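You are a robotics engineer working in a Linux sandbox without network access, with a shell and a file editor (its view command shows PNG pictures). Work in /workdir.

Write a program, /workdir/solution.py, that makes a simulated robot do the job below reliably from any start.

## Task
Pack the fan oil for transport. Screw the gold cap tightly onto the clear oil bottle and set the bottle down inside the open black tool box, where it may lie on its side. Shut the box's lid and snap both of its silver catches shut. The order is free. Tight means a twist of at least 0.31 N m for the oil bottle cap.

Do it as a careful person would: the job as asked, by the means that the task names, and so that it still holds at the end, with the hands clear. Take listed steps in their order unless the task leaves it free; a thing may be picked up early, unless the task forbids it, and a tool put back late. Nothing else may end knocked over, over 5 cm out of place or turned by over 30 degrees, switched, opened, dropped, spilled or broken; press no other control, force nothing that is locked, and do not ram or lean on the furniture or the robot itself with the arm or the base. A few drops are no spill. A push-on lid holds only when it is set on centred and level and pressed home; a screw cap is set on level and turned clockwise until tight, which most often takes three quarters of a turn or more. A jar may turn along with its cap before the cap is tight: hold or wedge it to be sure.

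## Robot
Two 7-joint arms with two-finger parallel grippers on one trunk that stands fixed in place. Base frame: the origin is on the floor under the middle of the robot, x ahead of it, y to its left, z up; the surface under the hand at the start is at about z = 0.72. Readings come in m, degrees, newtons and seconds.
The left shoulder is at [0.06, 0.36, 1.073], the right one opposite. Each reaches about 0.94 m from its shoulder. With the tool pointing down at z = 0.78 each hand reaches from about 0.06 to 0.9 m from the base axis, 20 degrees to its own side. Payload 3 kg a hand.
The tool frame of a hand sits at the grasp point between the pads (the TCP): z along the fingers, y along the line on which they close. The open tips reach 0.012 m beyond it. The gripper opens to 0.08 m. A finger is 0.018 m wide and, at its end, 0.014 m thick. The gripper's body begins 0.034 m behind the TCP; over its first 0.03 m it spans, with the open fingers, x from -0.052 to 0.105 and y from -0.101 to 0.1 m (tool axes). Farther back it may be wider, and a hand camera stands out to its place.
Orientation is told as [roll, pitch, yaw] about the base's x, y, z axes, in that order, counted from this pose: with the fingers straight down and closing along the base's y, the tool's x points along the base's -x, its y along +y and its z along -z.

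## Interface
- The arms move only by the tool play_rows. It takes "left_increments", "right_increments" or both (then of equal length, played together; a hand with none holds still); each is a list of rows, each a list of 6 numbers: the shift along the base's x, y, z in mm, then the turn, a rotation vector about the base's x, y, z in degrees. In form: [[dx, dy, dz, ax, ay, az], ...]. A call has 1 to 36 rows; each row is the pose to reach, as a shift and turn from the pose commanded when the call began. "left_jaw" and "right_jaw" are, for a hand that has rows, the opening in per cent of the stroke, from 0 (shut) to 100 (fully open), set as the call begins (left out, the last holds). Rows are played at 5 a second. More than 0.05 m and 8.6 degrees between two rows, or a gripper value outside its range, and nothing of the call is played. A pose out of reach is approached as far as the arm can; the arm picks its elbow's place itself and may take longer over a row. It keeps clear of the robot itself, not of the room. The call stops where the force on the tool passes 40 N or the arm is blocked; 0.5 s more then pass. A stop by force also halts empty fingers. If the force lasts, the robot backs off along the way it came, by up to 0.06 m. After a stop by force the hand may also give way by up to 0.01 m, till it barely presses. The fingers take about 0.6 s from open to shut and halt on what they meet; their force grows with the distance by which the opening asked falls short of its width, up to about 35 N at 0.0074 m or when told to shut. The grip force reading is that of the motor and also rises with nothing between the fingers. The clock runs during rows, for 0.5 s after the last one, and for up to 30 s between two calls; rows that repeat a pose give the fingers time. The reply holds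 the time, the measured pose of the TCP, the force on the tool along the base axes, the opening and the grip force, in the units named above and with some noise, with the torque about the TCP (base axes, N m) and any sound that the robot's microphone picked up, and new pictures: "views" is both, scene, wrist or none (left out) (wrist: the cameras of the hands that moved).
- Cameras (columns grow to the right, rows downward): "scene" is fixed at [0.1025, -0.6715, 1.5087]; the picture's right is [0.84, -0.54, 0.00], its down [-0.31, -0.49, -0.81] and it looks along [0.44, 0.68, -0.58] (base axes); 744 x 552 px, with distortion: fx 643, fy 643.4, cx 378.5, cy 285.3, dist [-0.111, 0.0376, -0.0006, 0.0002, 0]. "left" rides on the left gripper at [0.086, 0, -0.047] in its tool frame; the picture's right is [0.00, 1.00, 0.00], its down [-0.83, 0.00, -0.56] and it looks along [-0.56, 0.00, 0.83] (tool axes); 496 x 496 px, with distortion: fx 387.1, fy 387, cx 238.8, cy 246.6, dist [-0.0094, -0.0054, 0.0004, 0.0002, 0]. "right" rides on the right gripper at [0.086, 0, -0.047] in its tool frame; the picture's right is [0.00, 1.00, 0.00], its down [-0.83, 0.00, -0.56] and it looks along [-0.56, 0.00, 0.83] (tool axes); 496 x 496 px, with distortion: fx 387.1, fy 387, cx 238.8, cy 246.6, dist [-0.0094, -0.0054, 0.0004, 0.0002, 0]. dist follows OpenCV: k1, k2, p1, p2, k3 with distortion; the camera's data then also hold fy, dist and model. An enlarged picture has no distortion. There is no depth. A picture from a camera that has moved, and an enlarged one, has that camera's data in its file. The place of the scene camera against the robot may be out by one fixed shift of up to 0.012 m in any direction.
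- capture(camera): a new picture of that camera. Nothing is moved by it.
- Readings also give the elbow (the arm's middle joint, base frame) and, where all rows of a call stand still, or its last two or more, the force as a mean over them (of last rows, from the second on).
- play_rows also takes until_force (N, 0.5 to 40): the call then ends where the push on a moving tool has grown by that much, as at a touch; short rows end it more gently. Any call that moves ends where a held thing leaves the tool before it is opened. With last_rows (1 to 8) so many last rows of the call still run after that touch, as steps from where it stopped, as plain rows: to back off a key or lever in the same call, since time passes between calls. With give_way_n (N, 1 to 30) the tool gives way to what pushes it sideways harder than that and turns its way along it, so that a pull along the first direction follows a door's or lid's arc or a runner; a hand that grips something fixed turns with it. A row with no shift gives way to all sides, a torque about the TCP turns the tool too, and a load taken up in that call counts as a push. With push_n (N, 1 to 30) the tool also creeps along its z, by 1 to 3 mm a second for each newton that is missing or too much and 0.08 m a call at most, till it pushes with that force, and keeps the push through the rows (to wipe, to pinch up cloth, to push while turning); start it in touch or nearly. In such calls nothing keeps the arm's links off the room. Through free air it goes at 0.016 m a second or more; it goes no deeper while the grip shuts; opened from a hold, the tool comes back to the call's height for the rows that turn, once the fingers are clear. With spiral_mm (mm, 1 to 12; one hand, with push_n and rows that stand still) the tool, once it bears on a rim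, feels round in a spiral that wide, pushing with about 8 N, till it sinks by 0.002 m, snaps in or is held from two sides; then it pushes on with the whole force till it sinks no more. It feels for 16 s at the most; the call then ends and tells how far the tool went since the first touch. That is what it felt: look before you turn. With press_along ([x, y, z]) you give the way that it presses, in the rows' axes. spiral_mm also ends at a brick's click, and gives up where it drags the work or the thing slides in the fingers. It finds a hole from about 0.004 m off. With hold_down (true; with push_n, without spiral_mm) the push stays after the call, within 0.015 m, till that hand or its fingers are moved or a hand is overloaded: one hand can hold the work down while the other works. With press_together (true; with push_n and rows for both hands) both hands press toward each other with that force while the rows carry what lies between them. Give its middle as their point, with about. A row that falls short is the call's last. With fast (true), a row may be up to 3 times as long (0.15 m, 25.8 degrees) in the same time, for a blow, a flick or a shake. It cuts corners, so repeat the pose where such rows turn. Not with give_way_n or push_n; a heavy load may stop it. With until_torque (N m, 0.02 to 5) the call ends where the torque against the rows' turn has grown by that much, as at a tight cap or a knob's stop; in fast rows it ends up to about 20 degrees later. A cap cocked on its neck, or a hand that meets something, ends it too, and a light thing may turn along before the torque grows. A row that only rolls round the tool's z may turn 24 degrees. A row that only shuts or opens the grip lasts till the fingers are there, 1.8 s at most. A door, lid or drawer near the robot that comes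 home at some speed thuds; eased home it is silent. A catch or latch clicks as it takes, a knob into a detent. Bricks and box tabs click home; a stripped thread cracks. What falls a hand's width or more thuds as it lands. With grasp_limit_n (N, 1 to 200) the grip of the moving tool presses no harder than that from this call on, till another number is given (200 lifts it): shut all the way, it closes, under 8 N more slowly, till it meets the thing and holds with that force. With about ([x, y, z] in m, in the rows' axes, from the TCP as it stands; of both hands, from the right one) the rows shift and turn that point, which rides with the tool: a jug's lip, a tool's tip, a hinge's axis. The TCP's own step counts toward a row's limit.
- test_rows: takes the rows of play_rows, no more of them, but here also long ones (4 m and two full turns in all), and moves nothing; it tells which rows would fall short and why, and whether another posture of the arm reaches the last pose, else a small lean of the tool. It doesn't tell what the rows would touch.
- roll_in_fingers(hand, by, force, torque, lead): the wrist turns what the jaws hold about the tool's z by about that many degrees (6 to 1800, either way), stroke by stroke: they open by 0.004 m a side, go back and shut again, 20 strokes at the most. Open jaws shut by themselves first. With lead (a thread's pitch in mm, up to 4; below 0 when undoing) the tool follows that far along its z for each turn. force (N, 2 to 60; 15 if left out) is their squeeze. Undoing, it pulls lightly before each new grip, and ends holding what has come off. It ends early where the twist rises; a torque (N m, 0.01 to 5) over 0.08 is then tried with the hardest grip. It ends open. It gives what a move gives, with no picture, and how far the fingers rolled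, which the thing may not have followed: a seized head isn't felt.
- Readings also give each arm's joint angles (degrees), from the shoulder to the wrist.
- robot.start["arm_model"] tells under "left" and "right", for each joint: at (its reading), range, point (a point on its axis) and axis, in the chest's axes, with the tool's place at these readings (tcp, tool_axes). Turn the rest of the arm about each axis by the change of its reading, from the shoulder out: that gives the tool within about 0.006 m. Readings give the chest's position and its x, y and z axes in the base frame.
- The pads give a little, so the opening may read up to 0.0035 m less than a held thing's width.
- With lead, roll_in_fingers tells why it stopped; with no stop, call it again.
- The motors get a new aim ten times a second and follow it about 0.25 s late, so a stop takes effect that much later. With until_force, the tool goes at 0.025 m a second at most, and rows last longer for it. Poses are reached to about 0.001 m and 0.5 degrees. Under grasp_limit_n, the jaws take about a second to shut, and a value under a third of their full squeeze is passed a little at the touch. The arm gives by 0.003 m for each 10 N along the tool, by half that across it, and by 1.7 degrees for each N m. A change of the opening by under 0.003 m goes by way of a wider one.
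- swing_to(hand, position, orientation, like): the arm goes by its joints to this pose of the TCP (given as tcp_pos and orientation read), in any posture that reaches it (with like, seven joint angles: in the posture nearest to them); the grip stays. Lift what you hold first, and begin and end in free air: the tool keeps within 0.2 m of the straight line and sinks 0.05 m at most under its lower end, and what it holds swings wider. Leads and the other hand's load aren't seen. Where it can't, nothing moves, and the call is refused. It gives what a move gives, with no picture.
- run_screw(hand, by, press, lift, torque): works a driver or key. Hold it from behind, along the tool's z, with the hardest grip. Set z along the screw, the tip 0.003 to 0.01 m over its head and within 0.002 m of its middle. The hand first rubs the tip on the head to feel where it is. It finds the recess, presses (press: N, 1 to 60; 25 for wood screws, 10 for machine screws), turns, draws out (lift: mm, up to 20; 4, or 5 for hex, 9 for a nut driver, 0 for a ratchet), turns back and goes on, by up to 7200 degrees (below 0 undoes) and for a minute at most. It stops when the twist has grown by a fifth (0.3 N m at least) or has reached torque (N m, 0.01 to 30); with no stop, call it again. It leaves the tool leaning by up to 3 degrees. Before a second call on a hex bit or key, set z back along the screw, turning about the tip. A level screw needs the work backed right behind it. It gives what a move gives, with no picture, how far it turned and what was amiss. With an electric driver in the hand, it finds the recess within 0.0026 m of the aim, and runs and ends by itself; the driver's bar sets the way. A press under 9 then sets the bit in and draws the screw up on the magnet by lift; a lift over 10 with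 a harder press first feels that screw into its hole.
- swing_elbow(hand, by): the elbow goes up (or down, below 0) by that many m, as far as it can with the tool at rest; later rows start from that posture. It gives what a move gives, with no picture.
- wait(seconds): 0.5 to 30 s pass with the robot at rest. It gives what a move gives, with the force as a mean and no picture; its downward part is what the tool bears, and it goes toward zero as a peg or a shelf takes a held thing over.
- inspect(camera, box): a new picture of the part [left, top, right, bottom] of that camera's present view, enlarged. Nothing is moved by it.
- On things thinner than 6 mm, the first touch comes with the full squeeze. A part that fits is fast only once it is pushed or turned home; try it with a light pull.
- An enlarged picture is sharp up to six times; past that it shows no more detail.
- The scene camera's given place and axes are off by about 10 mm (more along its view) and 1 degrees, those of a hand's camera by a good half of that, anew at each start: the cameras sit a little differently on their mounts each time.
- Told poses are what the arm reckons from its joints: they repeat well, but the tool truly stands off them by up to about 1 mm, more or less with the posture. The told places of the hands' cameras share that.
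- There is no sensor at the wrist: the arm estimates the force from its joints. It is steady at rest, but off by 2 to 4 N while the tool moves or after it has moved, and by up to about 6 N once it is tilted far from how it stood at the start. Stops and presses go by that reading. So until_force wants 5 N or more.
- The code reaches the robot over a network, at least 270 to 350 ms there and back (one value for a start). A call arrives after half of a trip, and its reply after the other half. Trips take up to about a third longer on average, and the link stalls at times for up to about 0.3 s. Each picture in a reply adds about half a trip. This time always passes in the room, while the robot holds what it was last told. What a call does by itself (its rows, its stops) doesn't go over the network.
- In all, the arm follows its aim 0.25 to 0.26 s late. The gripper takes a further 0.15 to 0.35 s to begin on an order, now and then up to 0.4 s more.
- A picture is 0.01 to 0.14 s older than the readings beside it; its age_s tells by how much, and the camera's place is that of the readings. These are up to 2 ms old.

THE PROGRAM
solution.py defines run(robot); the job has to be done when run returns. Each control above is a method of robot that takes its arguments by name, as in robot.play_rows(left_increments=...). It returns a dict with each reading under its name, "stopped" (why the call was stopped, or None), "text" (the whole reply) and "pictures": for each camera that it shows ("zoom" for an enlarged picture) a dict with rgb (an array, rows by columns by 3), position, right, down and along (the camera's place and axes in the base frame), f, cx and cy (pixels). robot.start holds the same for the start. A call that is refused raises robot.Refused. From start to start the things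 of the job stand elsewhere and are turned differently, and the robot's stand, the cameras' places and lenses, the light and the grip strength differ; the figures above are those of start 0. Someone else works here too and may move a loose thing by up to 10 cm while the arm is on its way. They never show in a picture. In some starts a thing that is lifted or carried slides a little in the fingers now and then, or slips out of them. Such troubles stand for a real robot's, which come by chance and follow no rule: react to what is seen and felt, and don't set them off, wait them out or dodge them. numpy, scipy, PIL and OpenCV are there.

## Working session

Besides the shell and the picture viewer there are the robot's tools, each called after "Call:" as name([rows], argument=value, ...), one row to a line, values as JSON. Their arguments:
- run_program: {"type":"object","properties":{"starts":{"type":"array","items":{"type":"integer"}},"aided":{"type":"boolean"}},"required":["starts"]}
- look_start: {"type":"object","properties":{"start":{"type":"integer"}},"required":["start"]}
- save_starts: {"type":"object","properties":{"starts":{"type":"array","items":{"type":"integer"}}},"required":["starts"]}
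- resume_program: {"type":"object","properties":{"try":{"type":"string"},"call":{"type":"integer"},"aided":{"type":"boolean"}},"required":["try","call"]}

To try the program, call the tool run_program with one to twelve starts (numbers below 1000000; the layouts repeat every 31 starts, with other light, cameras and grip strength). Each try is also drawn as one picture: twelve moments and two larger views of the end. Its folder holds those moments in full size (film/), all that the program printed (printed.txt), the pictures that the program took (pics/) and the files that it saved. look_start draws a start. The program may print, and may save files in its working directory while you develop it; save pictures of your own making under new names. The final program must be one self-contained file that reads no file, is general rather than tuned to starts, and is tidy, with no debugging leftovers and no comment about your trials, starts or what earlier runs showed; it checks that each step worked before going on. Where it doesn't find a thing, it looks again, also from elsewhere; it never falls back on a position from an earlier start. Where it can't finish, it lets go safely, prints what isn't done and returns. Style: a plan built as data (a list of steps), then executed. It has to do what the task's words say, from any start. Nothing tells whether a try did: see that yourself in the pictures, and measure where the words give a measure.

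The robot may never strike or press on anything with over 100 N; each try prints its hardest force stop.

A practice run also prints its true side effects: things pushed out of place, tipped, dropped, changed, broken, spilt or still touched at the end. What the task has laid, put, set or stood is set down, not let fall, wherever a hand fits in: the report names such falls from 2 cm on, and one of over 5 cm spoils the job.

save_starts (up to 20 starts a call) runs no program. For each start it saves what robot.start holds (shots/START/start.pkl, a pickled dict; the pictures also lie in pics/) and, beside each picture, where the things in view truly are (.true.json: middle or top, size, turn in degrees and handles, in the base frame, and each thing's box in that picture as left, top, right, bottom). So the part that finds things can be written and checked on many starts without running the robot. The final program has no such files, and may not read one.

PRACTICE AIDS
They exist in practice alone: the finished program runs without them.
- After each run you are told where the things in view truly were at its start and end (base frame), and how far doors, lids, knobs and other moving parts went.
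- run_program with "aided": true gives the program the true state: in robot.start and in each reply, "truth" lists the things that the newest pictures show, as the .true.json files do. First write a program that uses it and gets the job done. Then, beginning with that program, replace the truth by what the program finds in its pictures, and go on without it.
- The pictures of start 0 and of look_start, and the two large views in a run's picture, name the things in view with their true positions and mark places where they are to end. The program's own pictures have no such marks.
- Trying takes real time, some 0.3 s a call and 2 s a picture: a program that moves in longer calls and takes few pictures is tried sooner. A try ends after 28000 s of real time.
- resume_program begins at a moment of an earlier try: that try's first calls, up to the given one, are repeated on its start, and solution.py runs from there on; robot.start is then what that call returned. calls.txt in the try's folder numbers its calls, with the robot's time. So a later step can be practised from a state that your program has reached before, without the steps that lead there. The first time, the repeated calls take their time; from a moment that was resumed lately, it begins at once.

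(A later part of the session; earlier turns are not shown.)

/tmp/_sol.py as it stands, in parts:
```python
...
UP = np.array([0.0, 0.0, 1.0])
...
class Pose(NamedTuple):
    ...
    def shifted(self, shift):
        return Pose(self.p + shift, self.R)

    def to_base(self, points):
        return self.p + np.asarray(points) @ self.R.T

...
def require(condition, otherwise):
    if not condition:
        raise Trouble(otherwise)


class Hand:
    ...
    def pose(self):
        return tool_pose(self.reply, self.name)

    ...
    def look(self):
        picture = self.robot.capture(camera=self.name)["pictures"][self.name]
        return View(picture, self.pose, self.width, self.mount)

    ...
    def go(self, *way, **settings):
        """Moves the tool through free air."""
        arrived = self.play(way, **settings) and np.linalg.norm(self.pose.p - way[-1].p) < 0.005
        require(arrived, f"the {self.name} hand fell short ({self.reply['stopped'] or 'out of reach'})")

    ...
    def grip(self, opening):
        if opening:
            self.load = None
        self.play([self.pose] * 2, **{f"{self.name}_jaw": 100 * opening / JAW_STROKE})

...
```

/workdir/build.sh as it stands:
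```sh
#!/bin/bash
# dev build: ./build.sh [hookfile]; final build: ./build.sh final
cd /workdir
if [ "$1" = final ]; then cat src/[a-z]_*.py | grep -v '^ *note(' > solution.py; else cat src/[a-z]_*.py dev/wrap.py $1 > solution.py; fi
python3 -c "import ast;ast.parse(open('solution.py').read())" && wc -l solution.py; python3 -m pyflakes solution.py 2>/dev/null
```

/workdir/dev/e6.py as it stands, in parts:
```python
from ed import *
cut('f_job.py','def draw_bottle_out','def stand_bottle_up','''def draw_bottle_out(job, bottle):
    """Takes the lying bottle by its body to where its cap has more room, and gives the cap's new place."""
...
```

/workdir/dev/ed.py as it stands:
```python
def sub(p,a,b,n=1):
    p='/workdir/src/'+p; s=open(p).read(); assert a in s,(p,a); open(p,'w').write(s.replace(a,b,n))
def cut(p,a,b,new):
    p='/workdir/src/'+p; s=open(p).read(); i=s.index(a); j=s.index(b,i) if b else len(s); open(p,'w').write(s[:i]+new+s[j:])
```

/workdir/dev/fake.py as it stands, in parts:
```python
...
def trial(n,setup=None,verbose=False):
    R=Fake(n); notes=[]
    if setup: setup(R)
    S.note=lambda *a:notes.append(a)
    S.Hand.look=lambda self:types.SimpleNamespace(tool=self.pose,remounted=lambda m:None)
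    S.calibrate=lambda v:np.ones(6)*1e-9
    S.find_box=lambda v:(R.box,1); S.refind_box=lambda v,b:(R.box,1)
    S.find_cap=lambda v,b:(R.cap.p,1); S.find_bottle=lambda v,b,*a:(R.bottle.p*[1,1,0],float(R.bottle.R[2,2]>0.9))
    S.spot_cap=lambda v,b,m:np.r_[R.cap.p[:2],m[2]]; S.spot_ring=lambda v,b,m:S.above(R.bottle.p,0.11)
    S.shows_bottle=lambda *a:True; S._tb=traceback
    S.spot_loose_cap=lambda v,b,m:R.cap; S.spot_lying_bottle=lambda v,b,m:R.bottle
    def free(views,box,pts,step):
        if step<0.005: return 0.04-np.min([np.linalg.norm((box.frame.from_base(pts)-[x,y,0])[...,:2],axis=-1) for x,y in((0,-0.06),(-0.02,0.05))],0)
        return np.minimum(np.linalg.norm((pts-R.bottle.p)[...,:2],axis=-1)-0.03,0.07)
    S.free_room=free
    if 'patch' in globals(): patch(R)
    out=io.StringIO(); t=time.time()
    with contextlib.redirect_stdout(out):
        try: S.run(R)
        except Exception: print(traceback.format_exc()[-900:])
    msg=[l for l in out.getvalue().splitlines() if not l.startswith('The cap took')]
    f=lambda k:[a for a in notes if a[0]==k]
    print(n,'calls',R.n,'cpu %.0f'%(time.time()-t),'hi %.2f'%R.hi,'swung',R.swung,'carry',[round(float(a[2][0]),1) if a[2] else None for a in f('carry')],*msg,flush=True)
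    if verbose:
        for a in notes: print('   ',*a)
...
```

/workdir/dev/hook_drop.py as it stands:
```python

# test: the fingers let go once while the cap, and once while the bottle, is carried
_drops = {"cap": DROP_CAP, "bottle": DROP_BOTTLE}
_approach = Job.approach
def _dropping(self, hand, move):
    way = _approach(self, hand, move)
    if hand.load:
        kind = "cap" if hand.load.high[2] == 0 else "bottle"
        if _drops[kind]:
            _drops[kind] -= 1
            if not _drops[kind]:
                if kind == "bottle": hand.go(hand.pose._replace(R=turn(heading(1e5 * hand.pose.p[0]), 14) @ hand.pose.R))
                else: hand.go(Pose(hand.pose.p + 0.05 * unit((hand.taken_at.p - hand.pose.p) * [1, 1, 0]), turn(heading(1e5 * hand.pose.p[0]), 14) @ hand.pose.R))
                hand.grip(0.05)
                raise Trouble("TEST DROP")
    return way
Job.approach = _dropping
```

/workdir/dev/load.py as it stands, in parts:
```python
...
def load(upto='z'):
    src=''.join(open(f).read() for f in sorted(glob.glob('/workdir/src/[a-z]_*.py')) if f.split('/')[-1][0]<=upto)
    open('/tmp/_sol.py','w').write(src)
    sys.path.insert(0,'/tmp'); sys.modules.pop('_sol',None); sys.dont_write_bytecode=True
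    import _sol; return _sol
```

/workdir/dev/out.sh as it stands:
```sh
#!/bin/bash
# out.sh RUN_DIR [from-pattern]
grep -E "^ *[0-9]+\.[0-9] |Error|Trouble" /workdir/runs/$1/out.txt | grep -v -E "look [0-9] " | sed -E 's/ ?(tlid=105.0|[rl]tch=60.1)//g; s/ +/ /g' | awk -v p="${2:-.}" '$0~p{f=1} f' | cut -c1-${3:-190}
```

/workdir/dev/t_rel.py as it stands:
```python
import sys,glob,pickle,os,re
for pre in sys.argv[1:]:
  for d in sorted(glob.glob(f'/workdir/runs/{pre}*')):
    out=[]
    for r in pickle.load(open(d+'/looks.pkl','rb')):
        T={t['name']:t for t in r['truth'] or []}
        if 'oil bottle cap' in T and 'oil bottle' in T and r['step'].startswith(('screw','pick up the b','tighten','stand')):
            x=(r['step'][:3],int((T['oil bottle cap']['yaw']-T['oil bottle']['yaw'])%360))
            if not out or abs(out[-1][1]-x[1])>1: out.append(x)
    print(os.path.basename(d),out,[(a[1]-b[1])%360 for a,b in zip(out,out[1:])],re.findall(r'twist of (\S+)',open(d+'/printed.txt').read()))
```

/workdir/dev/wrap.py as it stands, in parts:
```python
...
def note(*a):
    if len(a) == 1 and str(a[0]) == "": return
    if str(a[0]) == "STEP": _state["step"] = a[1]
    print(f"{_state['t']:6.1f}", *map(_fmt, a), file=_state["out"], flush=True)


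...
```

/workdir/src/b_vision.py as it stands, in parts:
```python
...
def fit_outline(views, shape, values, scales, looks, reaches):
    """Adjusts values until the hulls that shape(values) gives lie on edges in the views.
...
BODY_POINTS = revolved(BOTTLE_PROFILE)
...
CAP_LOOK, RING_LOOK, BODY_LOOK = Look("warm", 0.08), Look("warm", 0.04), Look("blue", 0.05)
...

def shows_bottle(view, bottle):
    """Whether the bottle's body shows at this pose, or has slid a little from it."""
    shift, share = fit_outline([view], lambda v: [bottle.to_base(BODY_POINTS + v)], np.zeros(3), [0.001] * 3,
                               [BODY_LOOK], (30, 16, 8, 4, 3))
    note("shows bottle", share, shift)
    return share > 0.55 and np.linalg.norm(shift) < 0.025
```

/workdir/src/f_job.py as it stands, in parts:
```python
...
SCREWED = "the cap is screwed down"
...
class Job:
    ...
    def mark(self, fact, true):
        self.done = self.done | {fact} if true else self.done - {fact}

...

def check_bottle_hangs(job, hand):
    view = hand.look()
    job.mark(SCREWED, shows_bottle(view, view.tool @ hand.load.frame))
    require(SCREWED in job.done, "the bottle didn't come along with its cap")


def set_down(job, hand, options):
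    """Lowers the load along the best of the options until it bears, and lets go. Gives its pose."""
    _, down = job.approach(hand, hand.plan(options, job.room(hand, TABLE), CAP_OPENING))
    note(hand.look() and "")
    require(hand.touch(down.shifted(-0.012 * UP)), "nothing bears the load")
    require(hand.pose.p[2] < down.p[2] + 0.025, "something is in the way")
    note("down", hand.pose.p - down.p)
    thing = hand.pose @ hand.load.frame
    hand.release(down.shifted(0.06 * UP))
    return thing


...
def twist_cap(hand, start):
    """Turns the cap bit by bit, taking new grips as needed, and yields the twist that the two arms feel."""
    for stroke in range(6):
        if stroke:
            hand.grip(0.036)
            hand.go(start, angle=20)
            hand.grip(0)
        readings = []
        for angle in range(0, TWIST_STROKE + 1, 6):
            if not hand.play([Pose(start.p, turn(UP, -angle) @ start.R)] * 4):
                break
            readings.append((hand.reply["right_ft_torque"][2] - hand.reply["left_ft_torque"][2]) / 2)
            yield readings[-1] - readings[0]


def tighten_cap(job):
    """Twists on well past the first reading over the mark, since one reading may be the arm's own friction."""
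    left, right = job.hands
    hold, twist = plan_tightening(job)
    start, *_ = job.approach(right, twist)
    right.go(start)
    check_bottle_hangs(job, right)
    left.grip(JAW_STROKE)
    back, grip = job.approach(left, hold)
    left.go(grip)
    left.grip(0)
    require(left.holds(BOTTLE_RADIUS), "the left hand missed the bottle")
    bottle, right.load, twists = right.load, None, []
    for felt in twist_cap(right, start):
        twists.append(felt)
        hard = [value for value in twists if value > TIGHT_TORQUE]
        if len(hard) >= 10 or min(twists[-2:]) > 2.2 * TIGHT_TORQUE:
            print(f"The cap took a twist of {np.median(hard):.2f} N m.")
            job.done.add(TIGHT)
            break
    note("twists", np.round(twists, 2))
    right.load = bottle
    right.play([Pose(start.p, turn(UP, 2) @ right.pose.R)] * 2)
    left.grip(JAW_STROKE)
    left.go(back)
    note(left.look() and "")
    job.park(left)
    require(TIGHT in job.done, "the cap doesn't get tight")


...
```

View /workdir/pics/v4_1574.png

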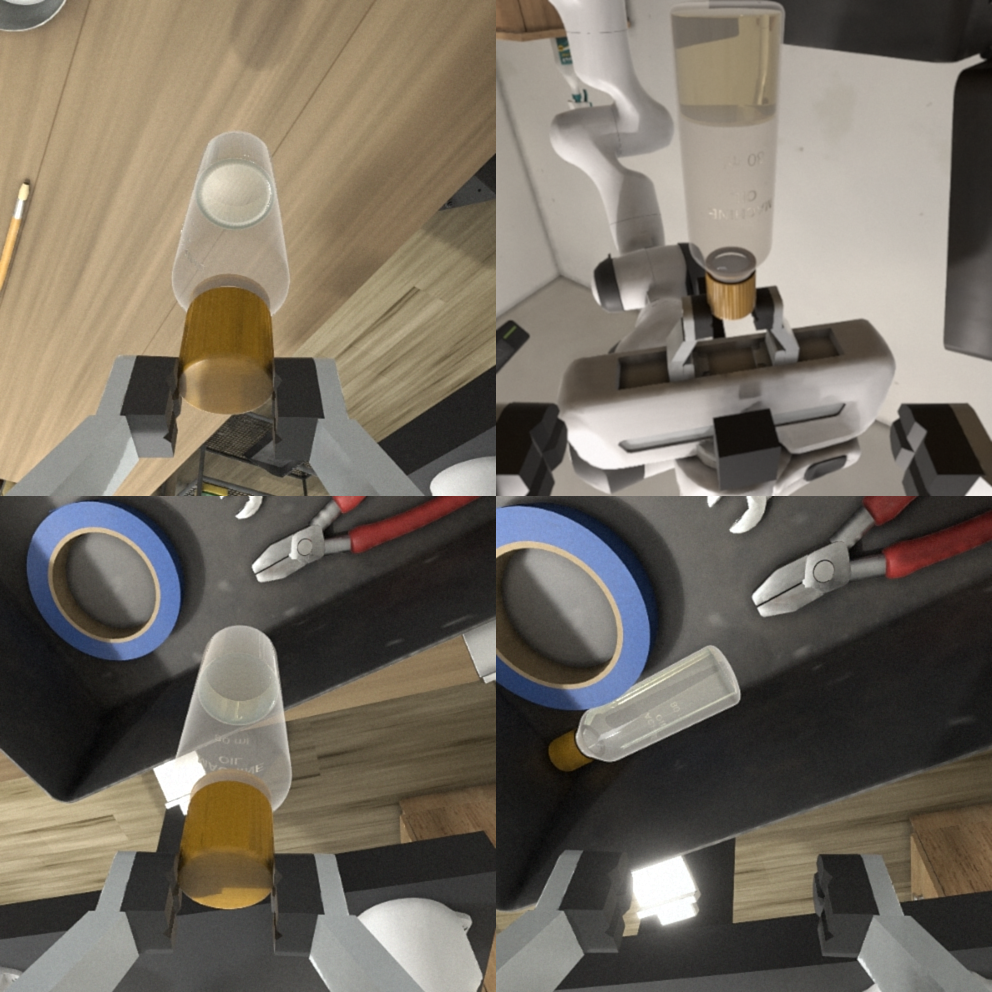

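```bash
cd /workdir/dev && cat > e7.py <<'EOF'
from ed import *
cut('b_vision.py','def shows_bottle',None,'''def spot_slide(view, bottle):
    """How far below this pose the hanging bottle shows, or None if it isn't there."""
    shift, share = fit_outline([view], lambda v: [bottle.to_base(BODY_POINTS + v)], np.zeros(3), [0.001] * 3,
                               [BODY_LOOK], (30, 16, 8, 4, 3))
    note("shows bottle", share, shift)
    return -shift[2] if share > 0.55 and np.linalg.norm(shift) < 0.03 else None


''')
cut('f_job.py','def check_bottle_hangs','def set_down','')
sub('f_job.py','''down.p[2] + 0.025, "something''','''down.p[2] + 0.035, "something''')
sub('f_job.py','''        if stroke:
            hand.grip(0.036)''','''        if stroke or np.linalg.norm(hand.pose.p - start.p) > 0.004:
            hand.grip(0.036)''')
sub('f_job.py','''    check_bottle_hangs(job, right)
''','''    slide = spot_slide(right.look(), right.pose @ right.load.frame)
    job.mark(SCREWED, slide is not None)
    require(SCREWED in job.done, "the bottle didn't come along with its cap")
    if slide > 0.005:
        right.go(start.shifted(slide * UP))
''')
EOF
python3 e7.py; sed -i 's/S.shows_bottle=lambda \*a:True/S.spot_slide=lambda *a:0.0/' fake.py; grep -h "shows bottle" ../runs/026*/out.txt ../runs/019*/out.txt; cat dig.py; python3 dig.py 026
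```

```text
 205.4 shows bottle 0.811 [-0.0007 -0.0005  0.0003]
 241.6 shows bottle 0.6772 [ 0.0011 -0.0012 -0.0016]
 206.6 shows bottle 0.854 [ 0.0006  0.0005 -0.0007]
 317.8 shows bottle 0.7308 [ 0.0002 -0.0019 -0.0204]
 280.4 shows bottle 0.8158 [-0.0004  0.0009  0.0018]
 203.0 shows bottle 0.85 [-0.0003  0.      0.0021]
 202.9 shows bottle 0.792 [-0.0001 -0.0002  0.0007]
 220.5 shows bottle 0.8145 [ 0.0009 -0.0007 -0.0013]
import sys,re,glob,pickle,numpy as np
np.set_printoptions(precision=3,suppress=True)
arr=lambda s:np.array(s.split(),float)
for pre in sys.argv[1:]:
  for d in sorted(glob.glob(f'/workdir/runs/{pre}*'),key=lambda d:int(re.findall(r'\d+',d)[-1])):
    txt=open(d+'/out.txt').read(); out=[d.split('/')[-1].replace('start','')]
    seats=[arr(m) for m in re.findall(r'seat \[(.*?)\]',txt)]
    if seats: out.append(f'dabs {len(seats)} {np.round(seats[-1]*1000,1).tolist()}')
    out.append('sink '+str([round(arr(m)[2]*1000,1).item() for m in re.findall(r'stroke \S+ \[(.*?)\]',txt)][1::2]))
    out.append('tw '+str([len(arr(m)) for m in re.findall(r'twists \[(.*?)\]',txt)]))
    out.append('box '+str(min([max(map(float,m.split(','))) for m in re.findall(r'box Box\S+ \[(.*?)\]',txt)] or [0]))[:4])
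    out.append('down '+str([round(arr(m)[2]*1000).__int__() for m in re.findall(r' down \[(.*?)\]',txt)]))
    out.append('gold '+str([m[:4] for m in re.findall(r'stowed .*\] (\S+)',txt)]))
    out.append('catch '+''.join('c' if 'click' in m else '-' for m in re.findall(r'\d catch (.*)',txt)))
    last={}
    for i,r in enumerate(pickle.load(open(d+'/looks.pkl','rb'))):
        T={t['name']:t for t in r['truth'] or []}; p,R=r['tool']
        c=T.get('oil bottle cap')
        held=0.02<r['width']<0.027
        if c and held:
            off=(np.array(c['centre'])-p)@R-[0,0,0.0055]
            if np.abs(off).max()>0.0028 or c['tilt']>2: out.append(f'SLID@{i} {np.round(off*1000).tolist()} t{c["tilt"]}')
    out+=['\n    '+re.sub(' +',' ',l)[:130] for l in txt.splitlines() if re.search(r'TROUBLE|Error|carry \d+ None|! reach|left the tool|passes|blocked',l)]
    print(*out)
026_1568 dabs 5 [-0.3, -0.7, -0.0] sink [-3.7] tw [18] box 0.70 down [1] gold ['0.84'] catch cc SLID@20 [1.0, -0.0, -6.0] t0 SLID@22 [-1.0, 0.0, -5.0] t1
026_1569 dabs 5 [0.7, 1.5, -0.2] sink [-2.8] tw [16] box 0.58 down [0] gold ['0.99'] catch cc SLID@23 [-2.0, -0.0, -6.0] t0 SLID@25 [2.0, 1.0, -6.0] t0
026_1573 dabs 5 [1.7, -1.1, -0.2] sink [-2.8] tw [17] box 0.59 down [0] gold ['0.99'] catch cc SLID@20 [-0.0, -0.0, -6.0] t1 SLID@22 [0.0, -1.0, -5.0] t0
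026_1574 dabs 10 [-1.5, -0.9, -0.2] sink [-2.8] tw [13] box 0.55 down [25] gold ['0.95'] catch cc SLID@30 [0.0, -1.0, 63.0] t0 SLID@31 [0.0, 0.0, 65.0] t0 SLID@32 [-0.0, 0.0, 14.0] t0 SLID@34 [0.0, 1.0, 15.0] t1 
     225.5 ! 123 row 11 (right hand): the held thing left the tool; the commanded  
     225.5 TROUBLE the right hand lost what it held 
026_1575 dabs 10 [-1.1, -2.0, -0.2] sink [-1.1, -0.8, -1.2] tw [13] box 0.62 down [0] gold ['0.99'] catch cc SLID@24 [2.0, 0.0, -5.0] t1 SLID@26 [1.0, -1.0, -5.0] t0
026_1576 dabs 3 [-0.6, 0.1, 0.1] sink [-3.5] tw [12] box 0.64 down [0] gold ['0.99'] catch cc SLID@20 [-1.0, -0.0, -5.0] t0 SLID@22 [2.0, 0.0, -5.0] t1
026_1577 dabs 1 [0.4, 0.5, 0.2] sink [-2.6] tw [13] box 0.64 down [1] gold ['0.94'] catch cc SLID@20 [1.0, 1.0, -5.0] t0 SLID@22 [1.0, -0.0, -4.0] t0
026_1580 dabs 1 [0.6, -0.0, 0.1] sink [-3.9] tw [15] box 0.59 down [0] gold ['0.99'] catch cc SLID@23 [-0.0, 0.0, -5.0] t0 SLID@25 [1.0, -0.0, -5.0] t0
```

```bash
cd /workdir/dev && sed -i 's/-\[0,0,0.0055\]/-[0,0,0.0055*("cap on" in r["step"])]/' dig.py && sed -i '0,/14) @ hand.pose.R))/s//42) @ hand.pose.R))/' hook_drop.py && cat > /tmp/hook.py <<'EOF'

DROP_CAP, DROP_BOTTLE = 0, 1
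_pick = pick_bottle
def pick_bottle(job, hand):
    _pick(job, hand)
    if not _drops["bottle"] and hand is job.right:
        load = hand.load
        hand.grip(0.036); hand.go(hand.pose.shifted(0.015 * UP)); hand.grip(0)
        hand.load = load
EOF
cat hook_drop.py >> /tmp/hook.py; cd ..; ./build.sh /tmp/hook.py; grep -n "42) @" solution.py
```

```text
1878 solution.py
1873:                if kind == "bottle": hand.go(hand.pose._replace(R=turn(heading(1e5 * hand.pose.p[0]), 42) @ hand.pose.R))
```

Call:
run_program(starts=[1552,1553,1557,1565], aided=true)

```text
start 1552: the program ran to its end; ended at 587 s after 309 calls; force stops 0; side effects: none; picture: runs/027_start1552/film.png
truly, at the start (base frame, m): oil bottle middle [0.585, 0.072, 0.786], turned 58.0 degrees; tool box top [0.483, -0.215, 0.724], turned 97.0 degrees; tool box lid middle [0.31, -0.237, 0.938], turned to 105.0 degrees (shut 0.0, open 105.0); right tool box catch middle [0.596, -0.088, 0.828], turned to 60.1 degrees (shut 0.0, open 100.0); left tool box catch middle [0.624, -0.31, 0.828], turned to 60.1 degrees (shut 0.0, open 100.0)
truly, at the end (base frame, m): oil bottle middle [0.548, -0.24, 0.79], turned -9.0 degrees; tool box lid middle [0.484, -0.216, 0.887], turned to -0.0 degrees (shut 0.0, open 105.0); right tool box catch middle [0.582, -0.091, 0.843], turned to 0.0 degrees (shut 0.0, open 100.0); left tool box catch middle [0.609, -0.314, 0.843], turned to 0.0 degrees (shut 0.0, open 100.0)
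truly, parts that move: tool box lid turns from 0 (shut) to 105 (open) degrees: 105 at the start, -0 to 105 on the way, -0 at the end; right tool box catch turns from 0 (shut) to 100 (open) degrees: 60.1 at the start, 0 to 60.3 on the way, 0 at the end; left tool box catch turns from 0 (shut) to 100 (open) degrees: 60.1 at the start, 0 to 60.3 on the way, 0 at the end; left table drawer slides from 0 (shut) to 300 (open) mm: 0 at the start, 0 to 0 on the way, 0 at the end; rim ring clip turns from 0 (shut) to 80 (open) degrees: 80 at the start, 80 to 80 on the way, 80 at the end
Couldn't tighten the cap: TEST DROP
The cap took a twist of 0.48 N m.
The oil is packed.

start 1553: the program ran to its end; ended at 544 s after 280 calls; force stops 0; side effects: none; picture: runs/027_start1553/film.png
truly, at the start (base frame, m): oil bottle middle [0.713, 0.07, 0.786], turned 61.0 degrees; tool box top [0.652, -0.265, 0.724], turned -147.0 degrees; tool box lid middle [0.746, -0.412, 0.938], turned to 105.0 degrees (shut 0.0, open 105.0); right tool box catch middle [0.489, -0.217, 0.828], turned to 60.1 degrees (shut 0.0, open 100.0); left tool box catch middle [0.678, -0.097, 0.828], turned to 60.1 degrees (shut 0.0, open 100.0); tape measure middle [0.614, -0.355, 0.757], turned 32.0 degrees
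truly, at the end (base frame, m): tool box lid middle [0.651, -0.263, 0.887], turned to -0.0 degrees (shut 0.0, open 105.0); right tool box catch middle [0.496, -0.229, 0.843], turned to 0.1 degrees (shut 0.0, open 100.0); left tool box catch middle [0.685, -0.109, 0.843], turned to 0.1 degrees (shut 0.0, open 100.0)
truly, parts that move: tool box lid turns from 0 (shut) to 105 (open) degrees: 105 at the start, -0 to 105 on the way, -0 at the end; right tool box catch turns from 0 (shut) to 100 (open) degrees: 60.1 at the start, 0.1 to 60.4 on the way, 0.1 at the end; left tool box catch turns from 0 (shut) to 100 (open) degrees: 60.1 at the start, 0.1 to 60.3 on the way, 0.1 at the end; left table drawer slides from 0 (shut) to 300 (open) mm: 0 at the start, 0 to 0 on the way, 0 at the end; rim ring clip turns from 0 (shut) to 80 (open) degrees: 80 at the start, 80 to 80 on the way, 80 at the end; right table drawer slides from 0 (shut) to 300 (open) mm: 0 at the start, 0 to 0 on the way, 0 at the end
Couldn't tighten the cap: TEST DROP
The cap took a twist of 0.42 N m.
The oil is packed.

start 1557: the program ran to its end; ended at 513 s after 251 calls; force stops 0; side effects: none; picture: runs/027_start1557/film.png
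truly, at the start (base frame, m): oil bottle middle [0.615, 0.125, 0.786], turned -64.0 degrees; tool box top [0.658, -0.302, 0.724], turned 97.0 degrees; tool box lid middle [0.485, -0.325, 0.938], turned to 105.0 degrees (shut 0.0, open 105.0); right tool box catch middle [0.771, -0.175, 0.828], turned to 60.1 degrees (shut 0.0, open 100.0); left tool box catch middle [0.799, -0.397, 0.828], turned to 60.1 degrees (shut 0.0, open 100.0)
truly, at the end (base frame, m): tool box lid middle [0.659, -0.301, 0.887], turned to -0.0 degrees (shut 0.0, open 105.0); right tool box catch middle [0.755, -0.176, 0.843], turned to 0.0 degrees (shut 0.0, open 100.0); left tool box catch middle [0.784, -0.398, 0.843], turned to 0.0 degrees (shut 0.0, open 100.0)
truly, parts that move: tool box lid turns from 0 (shut) to 105 (open) degrees: 105 at the start, -0 to 105 on the way, -0 at the end; right tool box catch turns from 0 (shut) to 100 (open) degrees: 60.1 at the start, 0 to 60.4 on the way, 0 at the end; left tool box catch turns from 0 (shut) to 100 (open) degrees: 60.1 at the start, 0 to 60.3 on the way, 0 at the end; left table drawer slides from 0 (shut) to 300 (open) mm: 0 at the start, 0 to 0 on the way, 0 at the end; rim ring clip turns from 0 (shut) to 80 (open) degrees: 80 at the start, 80 to 80 on the way, 80 at the end; right table drawer slides from 0 (shut) to 300 (open) mm: 0 at the start, 0 to 0 on the way, 0 at the end
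Couldn't tighten the cap: TEST DROP
The cap took a twist of 0.59 N m.
The oil is packed.

start 1565: the program ran to its end; ended at 545 s after 270 calls; force stops 0; side effects: none; picture: runs/027_start1565/film.png
truly, at the start (base frame, m): oil bottle middle [0.549, 0.156, 0.786], turned 118.0 degrees; tool box top [0.553, -0.176, 0.724], turned 132.0 degrees; tool box lid middle [0.424, -0.293, 0.938], turned to 105.0 degrees (shut 0.0, open 105.0); right tool box catch middle [0.573, -0.007, 0.828], turned to 60.1 degrees (shut 0.0, open 100.0); left tool box catch middle [0.723, -0.173, 0.828], turned to 60.1 degrees (shut 0.0, open 100.0)
truly, at the end (base frame, m): oil bottle middle [0.624, -0.162, 0.79], turned 10.0 degrees; tool box top [0.553, -0.176, 0.724], turned 132.0 degrees; tool box lid middle [0.554, -0.175, 0.887], turned to -0.0 degrees (shut 0.0, open 105.0); right tool box catch middle [0.562, -0.016, 0.843], turned to 0.0 degrees (shut 0.0, open 100.0); left tool box catch middle [0.712, -0.182, 0.843], turned to 0.0 degrees (shut 0.0, open 100.0)
truly, parts that move: tool box lid turns from 0 (shut) to 105 (open) degrees: 105 at the start, -0 to 105 on the way, -0 at the end; right tool box catch turns from 0 (shut) to 100 (open) degrees: 60.1 at the start, 0 to 60.4 on the way, 0 at the end; left tool box catch turns from 0 (shut) to 100 (open) degrees: 60.1 at the start, 0 to 60.3 on the way, 0 at the end; left table drawer slides from 0 (shut) to 300 (open) mm: 0 at the start, 0 to 0 on the way, 0 at the end; rim ring clip turns from 0 (shut) to 80 (open) degrees: 80 at the start, 80 to 80 on the way, 80 at the end; right table drawer slides from 0 (shut) to 300 (open) mm: 0 at the start, 0 to 0 on the way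, 0 at the end
Couldn't tighten the cap: TEST DROP
The cap took a twist of 0.58 N m.
The oil is packed.
```

```bash
cd /workdir/dev && python3 t_rel.py 027; python3 dig.py 027; for s in 1552 1553 1557 1565; do echo == $s; ./out.sh 027_start$s "TEST DROP" | awk '/that the bottle stands/{f=1} /bring the bottle/{f=0} f' | grep -v -E "posture off| fit " ; grep "shows bottle" ../runs/027_start$s/out.txt; done
```

```text
027_start1552 [('scr', 346), ('pic', 103), ('tig', 77)] [243, 26] ['0.48']
027_start1553 [('scr', 344), ('pic', 101), ('tig', 74)] [243, 27] ['0.42']
027_start1557 [('scr', 94), ('pic', 211), ('tig', 184)] [243, 27] ['0.59']
027_start1565 [('scr', 301), ('pic', 58), ('tig', 31)] [243, 27] ['0.58']
027_1552 dabs 12 [-1.5, -2.1, 0.1] sink [-3.0] tw [13] box 0.49 down [0, -2] gold ['0.99'] catch cc SLID@37 [-1.0, -0.0, 14.0] t0 
     229.2 TROUBLE TEST DROP 
027_1553 dabs 3 [1.0, 1.4, 0.1] sink [-3.2] tw [26] box 0.61 down [1] gold ['0.90'] catch cc SLID@34 [1.0, -0.0, 16.0] t1 
     193.3 ! reach 103  
     194.9 TROUBLE TEST DROP  
     199.8 ! reach 108 
027_1557 dabs 2 [-0.7, 0.0, -0.3] sink [-2.5] tw [12] box 0.65 down [-1] gold ['0.99'] catch cc SLID@34 [0.0, -0.0, 15.0] t1 
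     185.4 TROUBLE TEST DROP 
027_1565 dabs 1 [0.3, -0.1, -0.0] sink [-2.3] tw [10] box 0.55 down [0, -1] gold ['0.98'] catch cc SLID@37 [0.0, -1.0, 15.0] t0 
     187.8 TROUBLE TEST DROP 
== 1552
 277.9 STEP see that the bottle stands
 289.6 look 30 call 169 l [0.6406 0.208 0.9337] 0.0478 bottle[0.673, 0.164, 0.739]y-47.0t90 le cap[0.715, 0.204, 0.739]y133.0t90 
 289.6 on table [0.7171 0.2045 0.7395] [0.7252 0.6885 0. ] 0.9713 0.8414
 289.6 hands [0.8843,None]
 307.5 take [ 0.0007 -0.0001 0. ] 0.0238
 313.3 look 31 call 179 l [0.7056 0.1945 0.8532] 0.0238 bottle[0.705, 0.195, 0.792]y-3.0t1 le cap[0.706, 0.195, 0.85]y99.0t1 
 315.3 ! 180 row 4 (left hand): the force on the tool changed by as much as w 
 316.5 ! 181 row 2 (left hand): the force on the tool changed by as much as w 
 410.1 shows bottle 0.8143 [ 0.0019  0.0002 -0.0163]
== 1553
 246.4 STEP see that the bottle stands
 258.1 look 30 call 139 l [0.4729 0.0939 0.934 ] 0.0481 bottle[0.615, 0.086, 0.739]y80.0t90 le cap[0.557, 0.095, 0.739]y80.0t90 
 258.1 on table [0.5565 0.0963 0.7395] [-0.9859 0.1671 0. ] 1 0.9515
 258.1 hands [0.5205,1.031]
 275.4 take [ 0.0005 -0.0001 0.0004] 0.0237
 281.3 look 31 call 150 l [0.5709 0.0944 0.8527] 0.0237 bottle[0.57, 0.094, 0.793]y74.0t0 le cap[0.57, 0.094, 0.851]y175.0t0 
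 283.7 ! 151 row 5 (left hand): the force on the tool changed by as much as w 
 285.0 ! 152 row 2 (left hand): the force on the tool changed by as much as w 
 336.1 shows bottle 0.7 [ 0.0002 -0.0005 -0.0148]
== 1557
 238.1 STEP see that the bottle stands
 249.6 look 30 call 133 l [0.4472 0.1451 0.9338] 0.0477 bottle[0.581, 0.113, 0.739]y-125.0t90 le cap[0.533, 0.147, 0.739]y55.0t90 
 249.6 on table [0.5324 0.1465 0.7395] [-0.819 0.5738 0. ] 1 0.9333
 249.6 hands [0.5553,0.9051]
 266.9 take [-0.0002 -0.0004 0.0001] 0.0234
 274.2 look 31 call 144 l [0.5447 0.1383 0.8527] 0.0234 bottle[0.545, 0.138, 0.794]y-17.0t0 le cap[0.545, 0.138, 0.852]y-166.0t0 
 276.3 ! 145 row 4 (left hand): the force on the tool changed by as much as w 
 277.6 ! 146 row 2 (left hand): the force on the tool changed by as much as w 
 323.2 shows bottle 0.7612 [-0.0006 -0.0012 -0.0157]
== 1565
 239.4 STEP see that the bottle stands
 251.3 look 30 call 135 l [0.6357 0.2687 0.9338] 0.0477 bottle[0.667, 0.236, 0.739]y123.0t90 le cap[0.716, 0.268, 0.739]y123.0t90 
 251.3 on table [0.7155 0.2681 0.7395] [0.8343 0.5514 0. ] 0.9996 0.8849
 251.3 hands [0.4809,None]
 267.0 take [ 0.0002 -0. 0.0004] 0.0237
 272.6 look 31 call 144 l [0.7031 0.2602 0.8532] 0.0237 bottle[0.703, 0.26, 0.795]y82.0t0 le cap[0.703, 0.26, 0.853]y140.0t0 
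 274.8 ! 145 row 4 (left hand): the force on the tool changed by as much as w 
 276.1 ! 146 row 3 (left hand): the force on the tool changed by as much as w 
 370.2 shows bottle 0.777 [-0.0003  0.0005 -0.0155]
```

```bash
cd /workdir/dev && printf '\nDROP_CAP, DROP_BOTTLE = 1, 0\n' > /tmp/hook.py; cat hook_drop.py >> /tmp/hook.py; cd ..; ./build.sh /tmp/hook.py
```

```text
1871 solution.py
```

Call:
run_program(starts=[1551,1554,1562,1564], aided=true)

```text
start 1551: the program ran to its end; ended at 557 s after 299 calls; force stops 0; side effects: none; picture: runs/028_start1551/film.png
truly, at the start (base frame, m): oil bottle middle [0.512, 0.01, 0.786], turned 0.0 degrees; tool box top [0.636, -0.328, 0.724], turned -58.0 degrees; tool box lid middle [0.784, -0.236, 0.938], turned to 105.0 degrees (shut 0.0, open 105.0); right tool box catch middle [0.586, -0.491, 0.828], turned to 60.1 degrees (shut 0.0, open 100.0); left tool box catch middle [0.468, -0.3, 0.828], turned to 60.1 degrees (shut 0.0, open 100.0)
truly, at the end (base frame, m): oil bottle middle [0.512, 0.01, 0.786], turned 0.0 degrees; tool box top [0.636, -0.328, 0.724], turned -58.0 degrees; tool box lid middle [0.784, -0.236, 0.938], turned to 105.0 degrees (shut 0.0, open 105.0); right tool box catch middle [0.586, -0.491, 0.828], turned to 60.1 degrees (shut 0.0, open 100.0); left tool box catch middle [0.468, -0.3, 0.828], turned to 60.1 degrees (shut 0.0, open 100.0)
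truly, parts that move: tool box lid turns from 0 (shut) to 105 (open) degrees: 105 at the start, 105 to 105 on the way, 105 at the end; right tool box catch turns from 0 (shut) to 100 (open) degrees: 60.1 at the start, 60.1 to 60.1 on the way, 60.1 at the end; left tool box catch turns from 0 (shut) to 100 (open) degrees: 60.1 at the start, 60.1 to 60.1 on the way, 60.1 at the end; left table drawer slides from 0 (shut) to 300 (open) mm: 0 at the start, 0 to 0 on the way, 0 at the end; rim ring clip turns from 0 (shut) to 80 (open) degrees: 80 at the start, 80 to 80 on the way, 80 at the end; right table drawer slides from 0 (shut) to 300 (open) mm: 0 at the start, 0 to 0 on the way, 0 at the end
Couldn't set the cap on the bottle: TEST DROP
Couldn't pick up the cap: the left hand can't get there
Couldn't pick up the cap: the left hand can't get there
Couldn't see that the cap stands on its rim: the left hand can't get there
Couldn't pick up the cap: the left hand can't get there
Couldn't see that the cap stands on its rim: the left hand can't get there
Couldn't pick up the cap: the left hand can't get there
Not achieved: the cap is tight; the bottle is in the box; the lid is shut; the left catch is shut; the right catch is shut

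start 1554: the program ran to its end; ended at 1184 s after 697 calls; force stops 0; side effects: none; picture: runs/028_start1554/film.png
truly, at the start (base frame, m): oil bottle middle [0.496, 0.191, 0.786], turned 169.0 degrees; tool box top [0.558, -0.098, 0.724], turned 103.0 degrees; tool box lid middle [0.388, -0.139, 0.938], turned to 105.0 degrees (shut 0.0, open 105.0); right tool box catch middle [0.656, 0.041, 0.828], turned to 60.1 degrees (shut 0.0, open 100.0); left tool box catch middle [0.709, -0.177, 0.828], turned to 60.1 degrees (shut 0.0, open 100.0)
truly, at the end (base frame, m): oil bottle middle [0.498, 0.191, 0.786], turned 168.0 degrees; tool box top [0.558, -0.098, 0.724], turned 103.0 degrees; tool box lid middle [0.388, -0.139, 0.938], turned to 105.0 degrees (shut 0.0, open 105.0); right tool box catch middle [0.656, 0.041, 0.828], turned to 60.1 degrees (shut 0.0, open 100.0); left tool box catch middle [0.709, -0.177, 0.828], turned to 60.1 degrees (shut 0.0, open 100.0)
truly, parts that move: tool box lid turns from 0 (shut) to 105 (open) degrees: 105 at the start, 105 to 105 on the way, 105 at the end; right tool box catch turns from 0 (shut) to 100 (open) degrees: 60.1 at the start, 60.1 to 60.1 on the way, 60.1 at the end; left tool box catch turns from 0 (shut) to 100 (open) degrees: 60.1 at the start, 60.1 to 60.1 on the way, 60.1 at the end; left table drawer slides from 0 (shut) to 300 (open) mm: 0 at the start, 0 to 0 on the way, 0 at the end; rim ring clip turns from 0 (shut) to 80 (open) degrees: 80 at the start, 80 to 80 on the way, 80 at the end
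Couldn't set the cap on the bottle: TEST DROP
Couldn't set the cap on the bottle: the cap didn't go over the neck
Couldn't see that the cap stands on its rim: the left hand can't get there
Couldn't pick up the cap: it is no longer there
Couldn't see that the cap stands on its rim: the left hand can't get there
Couldn't set the cap on the bottle: the cap didn't go over the neck
Couldn't see that the cap stands on its rim: the left hand can't get there
Couldn't set the cap on the bottle: the cap didn't go over the neck
Not achieved: the cap is tight; the bottle is in the box; the lid is shut; the left catch is shut; the right catch is shut

start 1562: the program ran to its end; ended at 646 s after 318 calls; force stops 0; side effects: none; picture: runs/028_start1562/film.png
truly, at the start (base frame, m): oil bottle middle [0.455, 0.194, 0.786], turned 174.0 degrees; tool box top [0.566, -0.095, 0.724], turned 175.0 degrees; tool box lid middle [0.55, -0.269, 0.938], turned to 105.0 degrees (shut 0.0, open 105.0); right tool box catch middle [0.467, 0.043, 0.828], turned to 60.1 degrees (shut 0.0, open 100.0); left tool box catch middle [0.69, 0.022, 0.828], turned to 60.1 degrees (shut 0.0, open 100.0)
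truly, at the end (base frame, m): oil bottle middle [0.608, -0.042, 0.79], turned 153.0 degrees; tool box lid middle [0.566, -0.093, 0.887], turned to -0.0 degrees (shut 0.0, open 105.0); right tool box catch middle [0.465, 0.029, 0.843], turned to 0.0 degrees (shut 0.0, open 100.0); left tool box catch middle [0.688, 0.008, 0.843], turned to 0.0 degrees (shut 0.0, open 100.0)
truly, parts that move: tool box lid turns from 0 (shut) to 105 (open) degrees: 105 at the start, -0 to 105 on the way, -0 at the end; right tool box catch turns from 0 (shut) to 100 (open) degrees: 60.1 at the start, 0 to 60.4 on the way, 0 at the end; left tool box catch turns from 0 (shut) to 100 (open) degrees: 60.1 at the start, 0 to 60.3 on the way, 0 at the end; left table drawer slides from 0 (shut) to 300 (open) mm: 0 at the start, 0 to 0 on the way, 0 at the end; rim ring clip turns from 0 (shut) to 80 (open) degrees: 80 at the start, 80 to 80 on the way, 80 at the end
Couldn't set the cap on the bottle: TEST DROP
Couldn't pick up the cap: it is no longer there
The cap took a twist of 0.40 N m.
The oil is packed.

start 1564: the program ran to its end; ended at 524 s after 249 calls; force stops 0; side effects: none; picture: runs/028_start1564/film.png
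truly, at the start (base frame, m): oil bottle middle [0.543, 0.184, 0.786], turned -179.0 degrees; tool box top [0.628, -0.354, 0.724], turned -115.0 degrees; tool box lid middle [0.786, -0.429, 0.938], turned to 105.0 degrees (shut 0.0, open 105.0); right tool box catch middle [0.464, -0.4, 0.828], turned to 60.1 degrees (shut 0.0, open 100.0); left tool box catch middle [0.56, -0.198, 0.828], turned to 60.1 degrees (shut 0.0, open 100.0)
truly, at the end (base frame, m): tool box lid middle [0.626, -0.353, 0.887], turned to -0.0 degrees (shut 0.0, open 105.0); right tool box catch middle [0.477, -0.406, 0.843], turned to -0.0 degrees (shut 0.0, open 100.0); left tool box catch middle [0.573, -0.204, 0.843], turned to 0.1 degrees (shut 0.0, open 100.0)
truly, parts that move: tool box lid turns from 0 (shut) to 105 (open) degrees: 105 at the start, -0 to 105 on the way, -0 at the end; right tool box catch turns from 0 (shut) to 100 (open) degrees: 60.1 at the start, -0 to 60.4 on the way, -0 at the end; left tool box catch turns from 0 (shut) to 100 (open) degrees: 60.1 at the start, 0.1 to 60.3 on the way, 0.1 at the end; left table drawer slides from 0 (shut) to 300 (open) mm: 0 at the start, 0 to 0 on the way, 0 at the end; rim ring clip turns from 0 (shut) to 80 (open) degrees: 80 at the start, 80 to 80 on the way, 80 at the end; right table drawer slides from 0 (shut) to 300 (open) mm: 0 at the start, 0 to 0 on the way, 0 at the end
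Couldn't set the cap on the bottle: TEST DROP
The cap took a twist of 0.45 N m.
The oil is packed.
```

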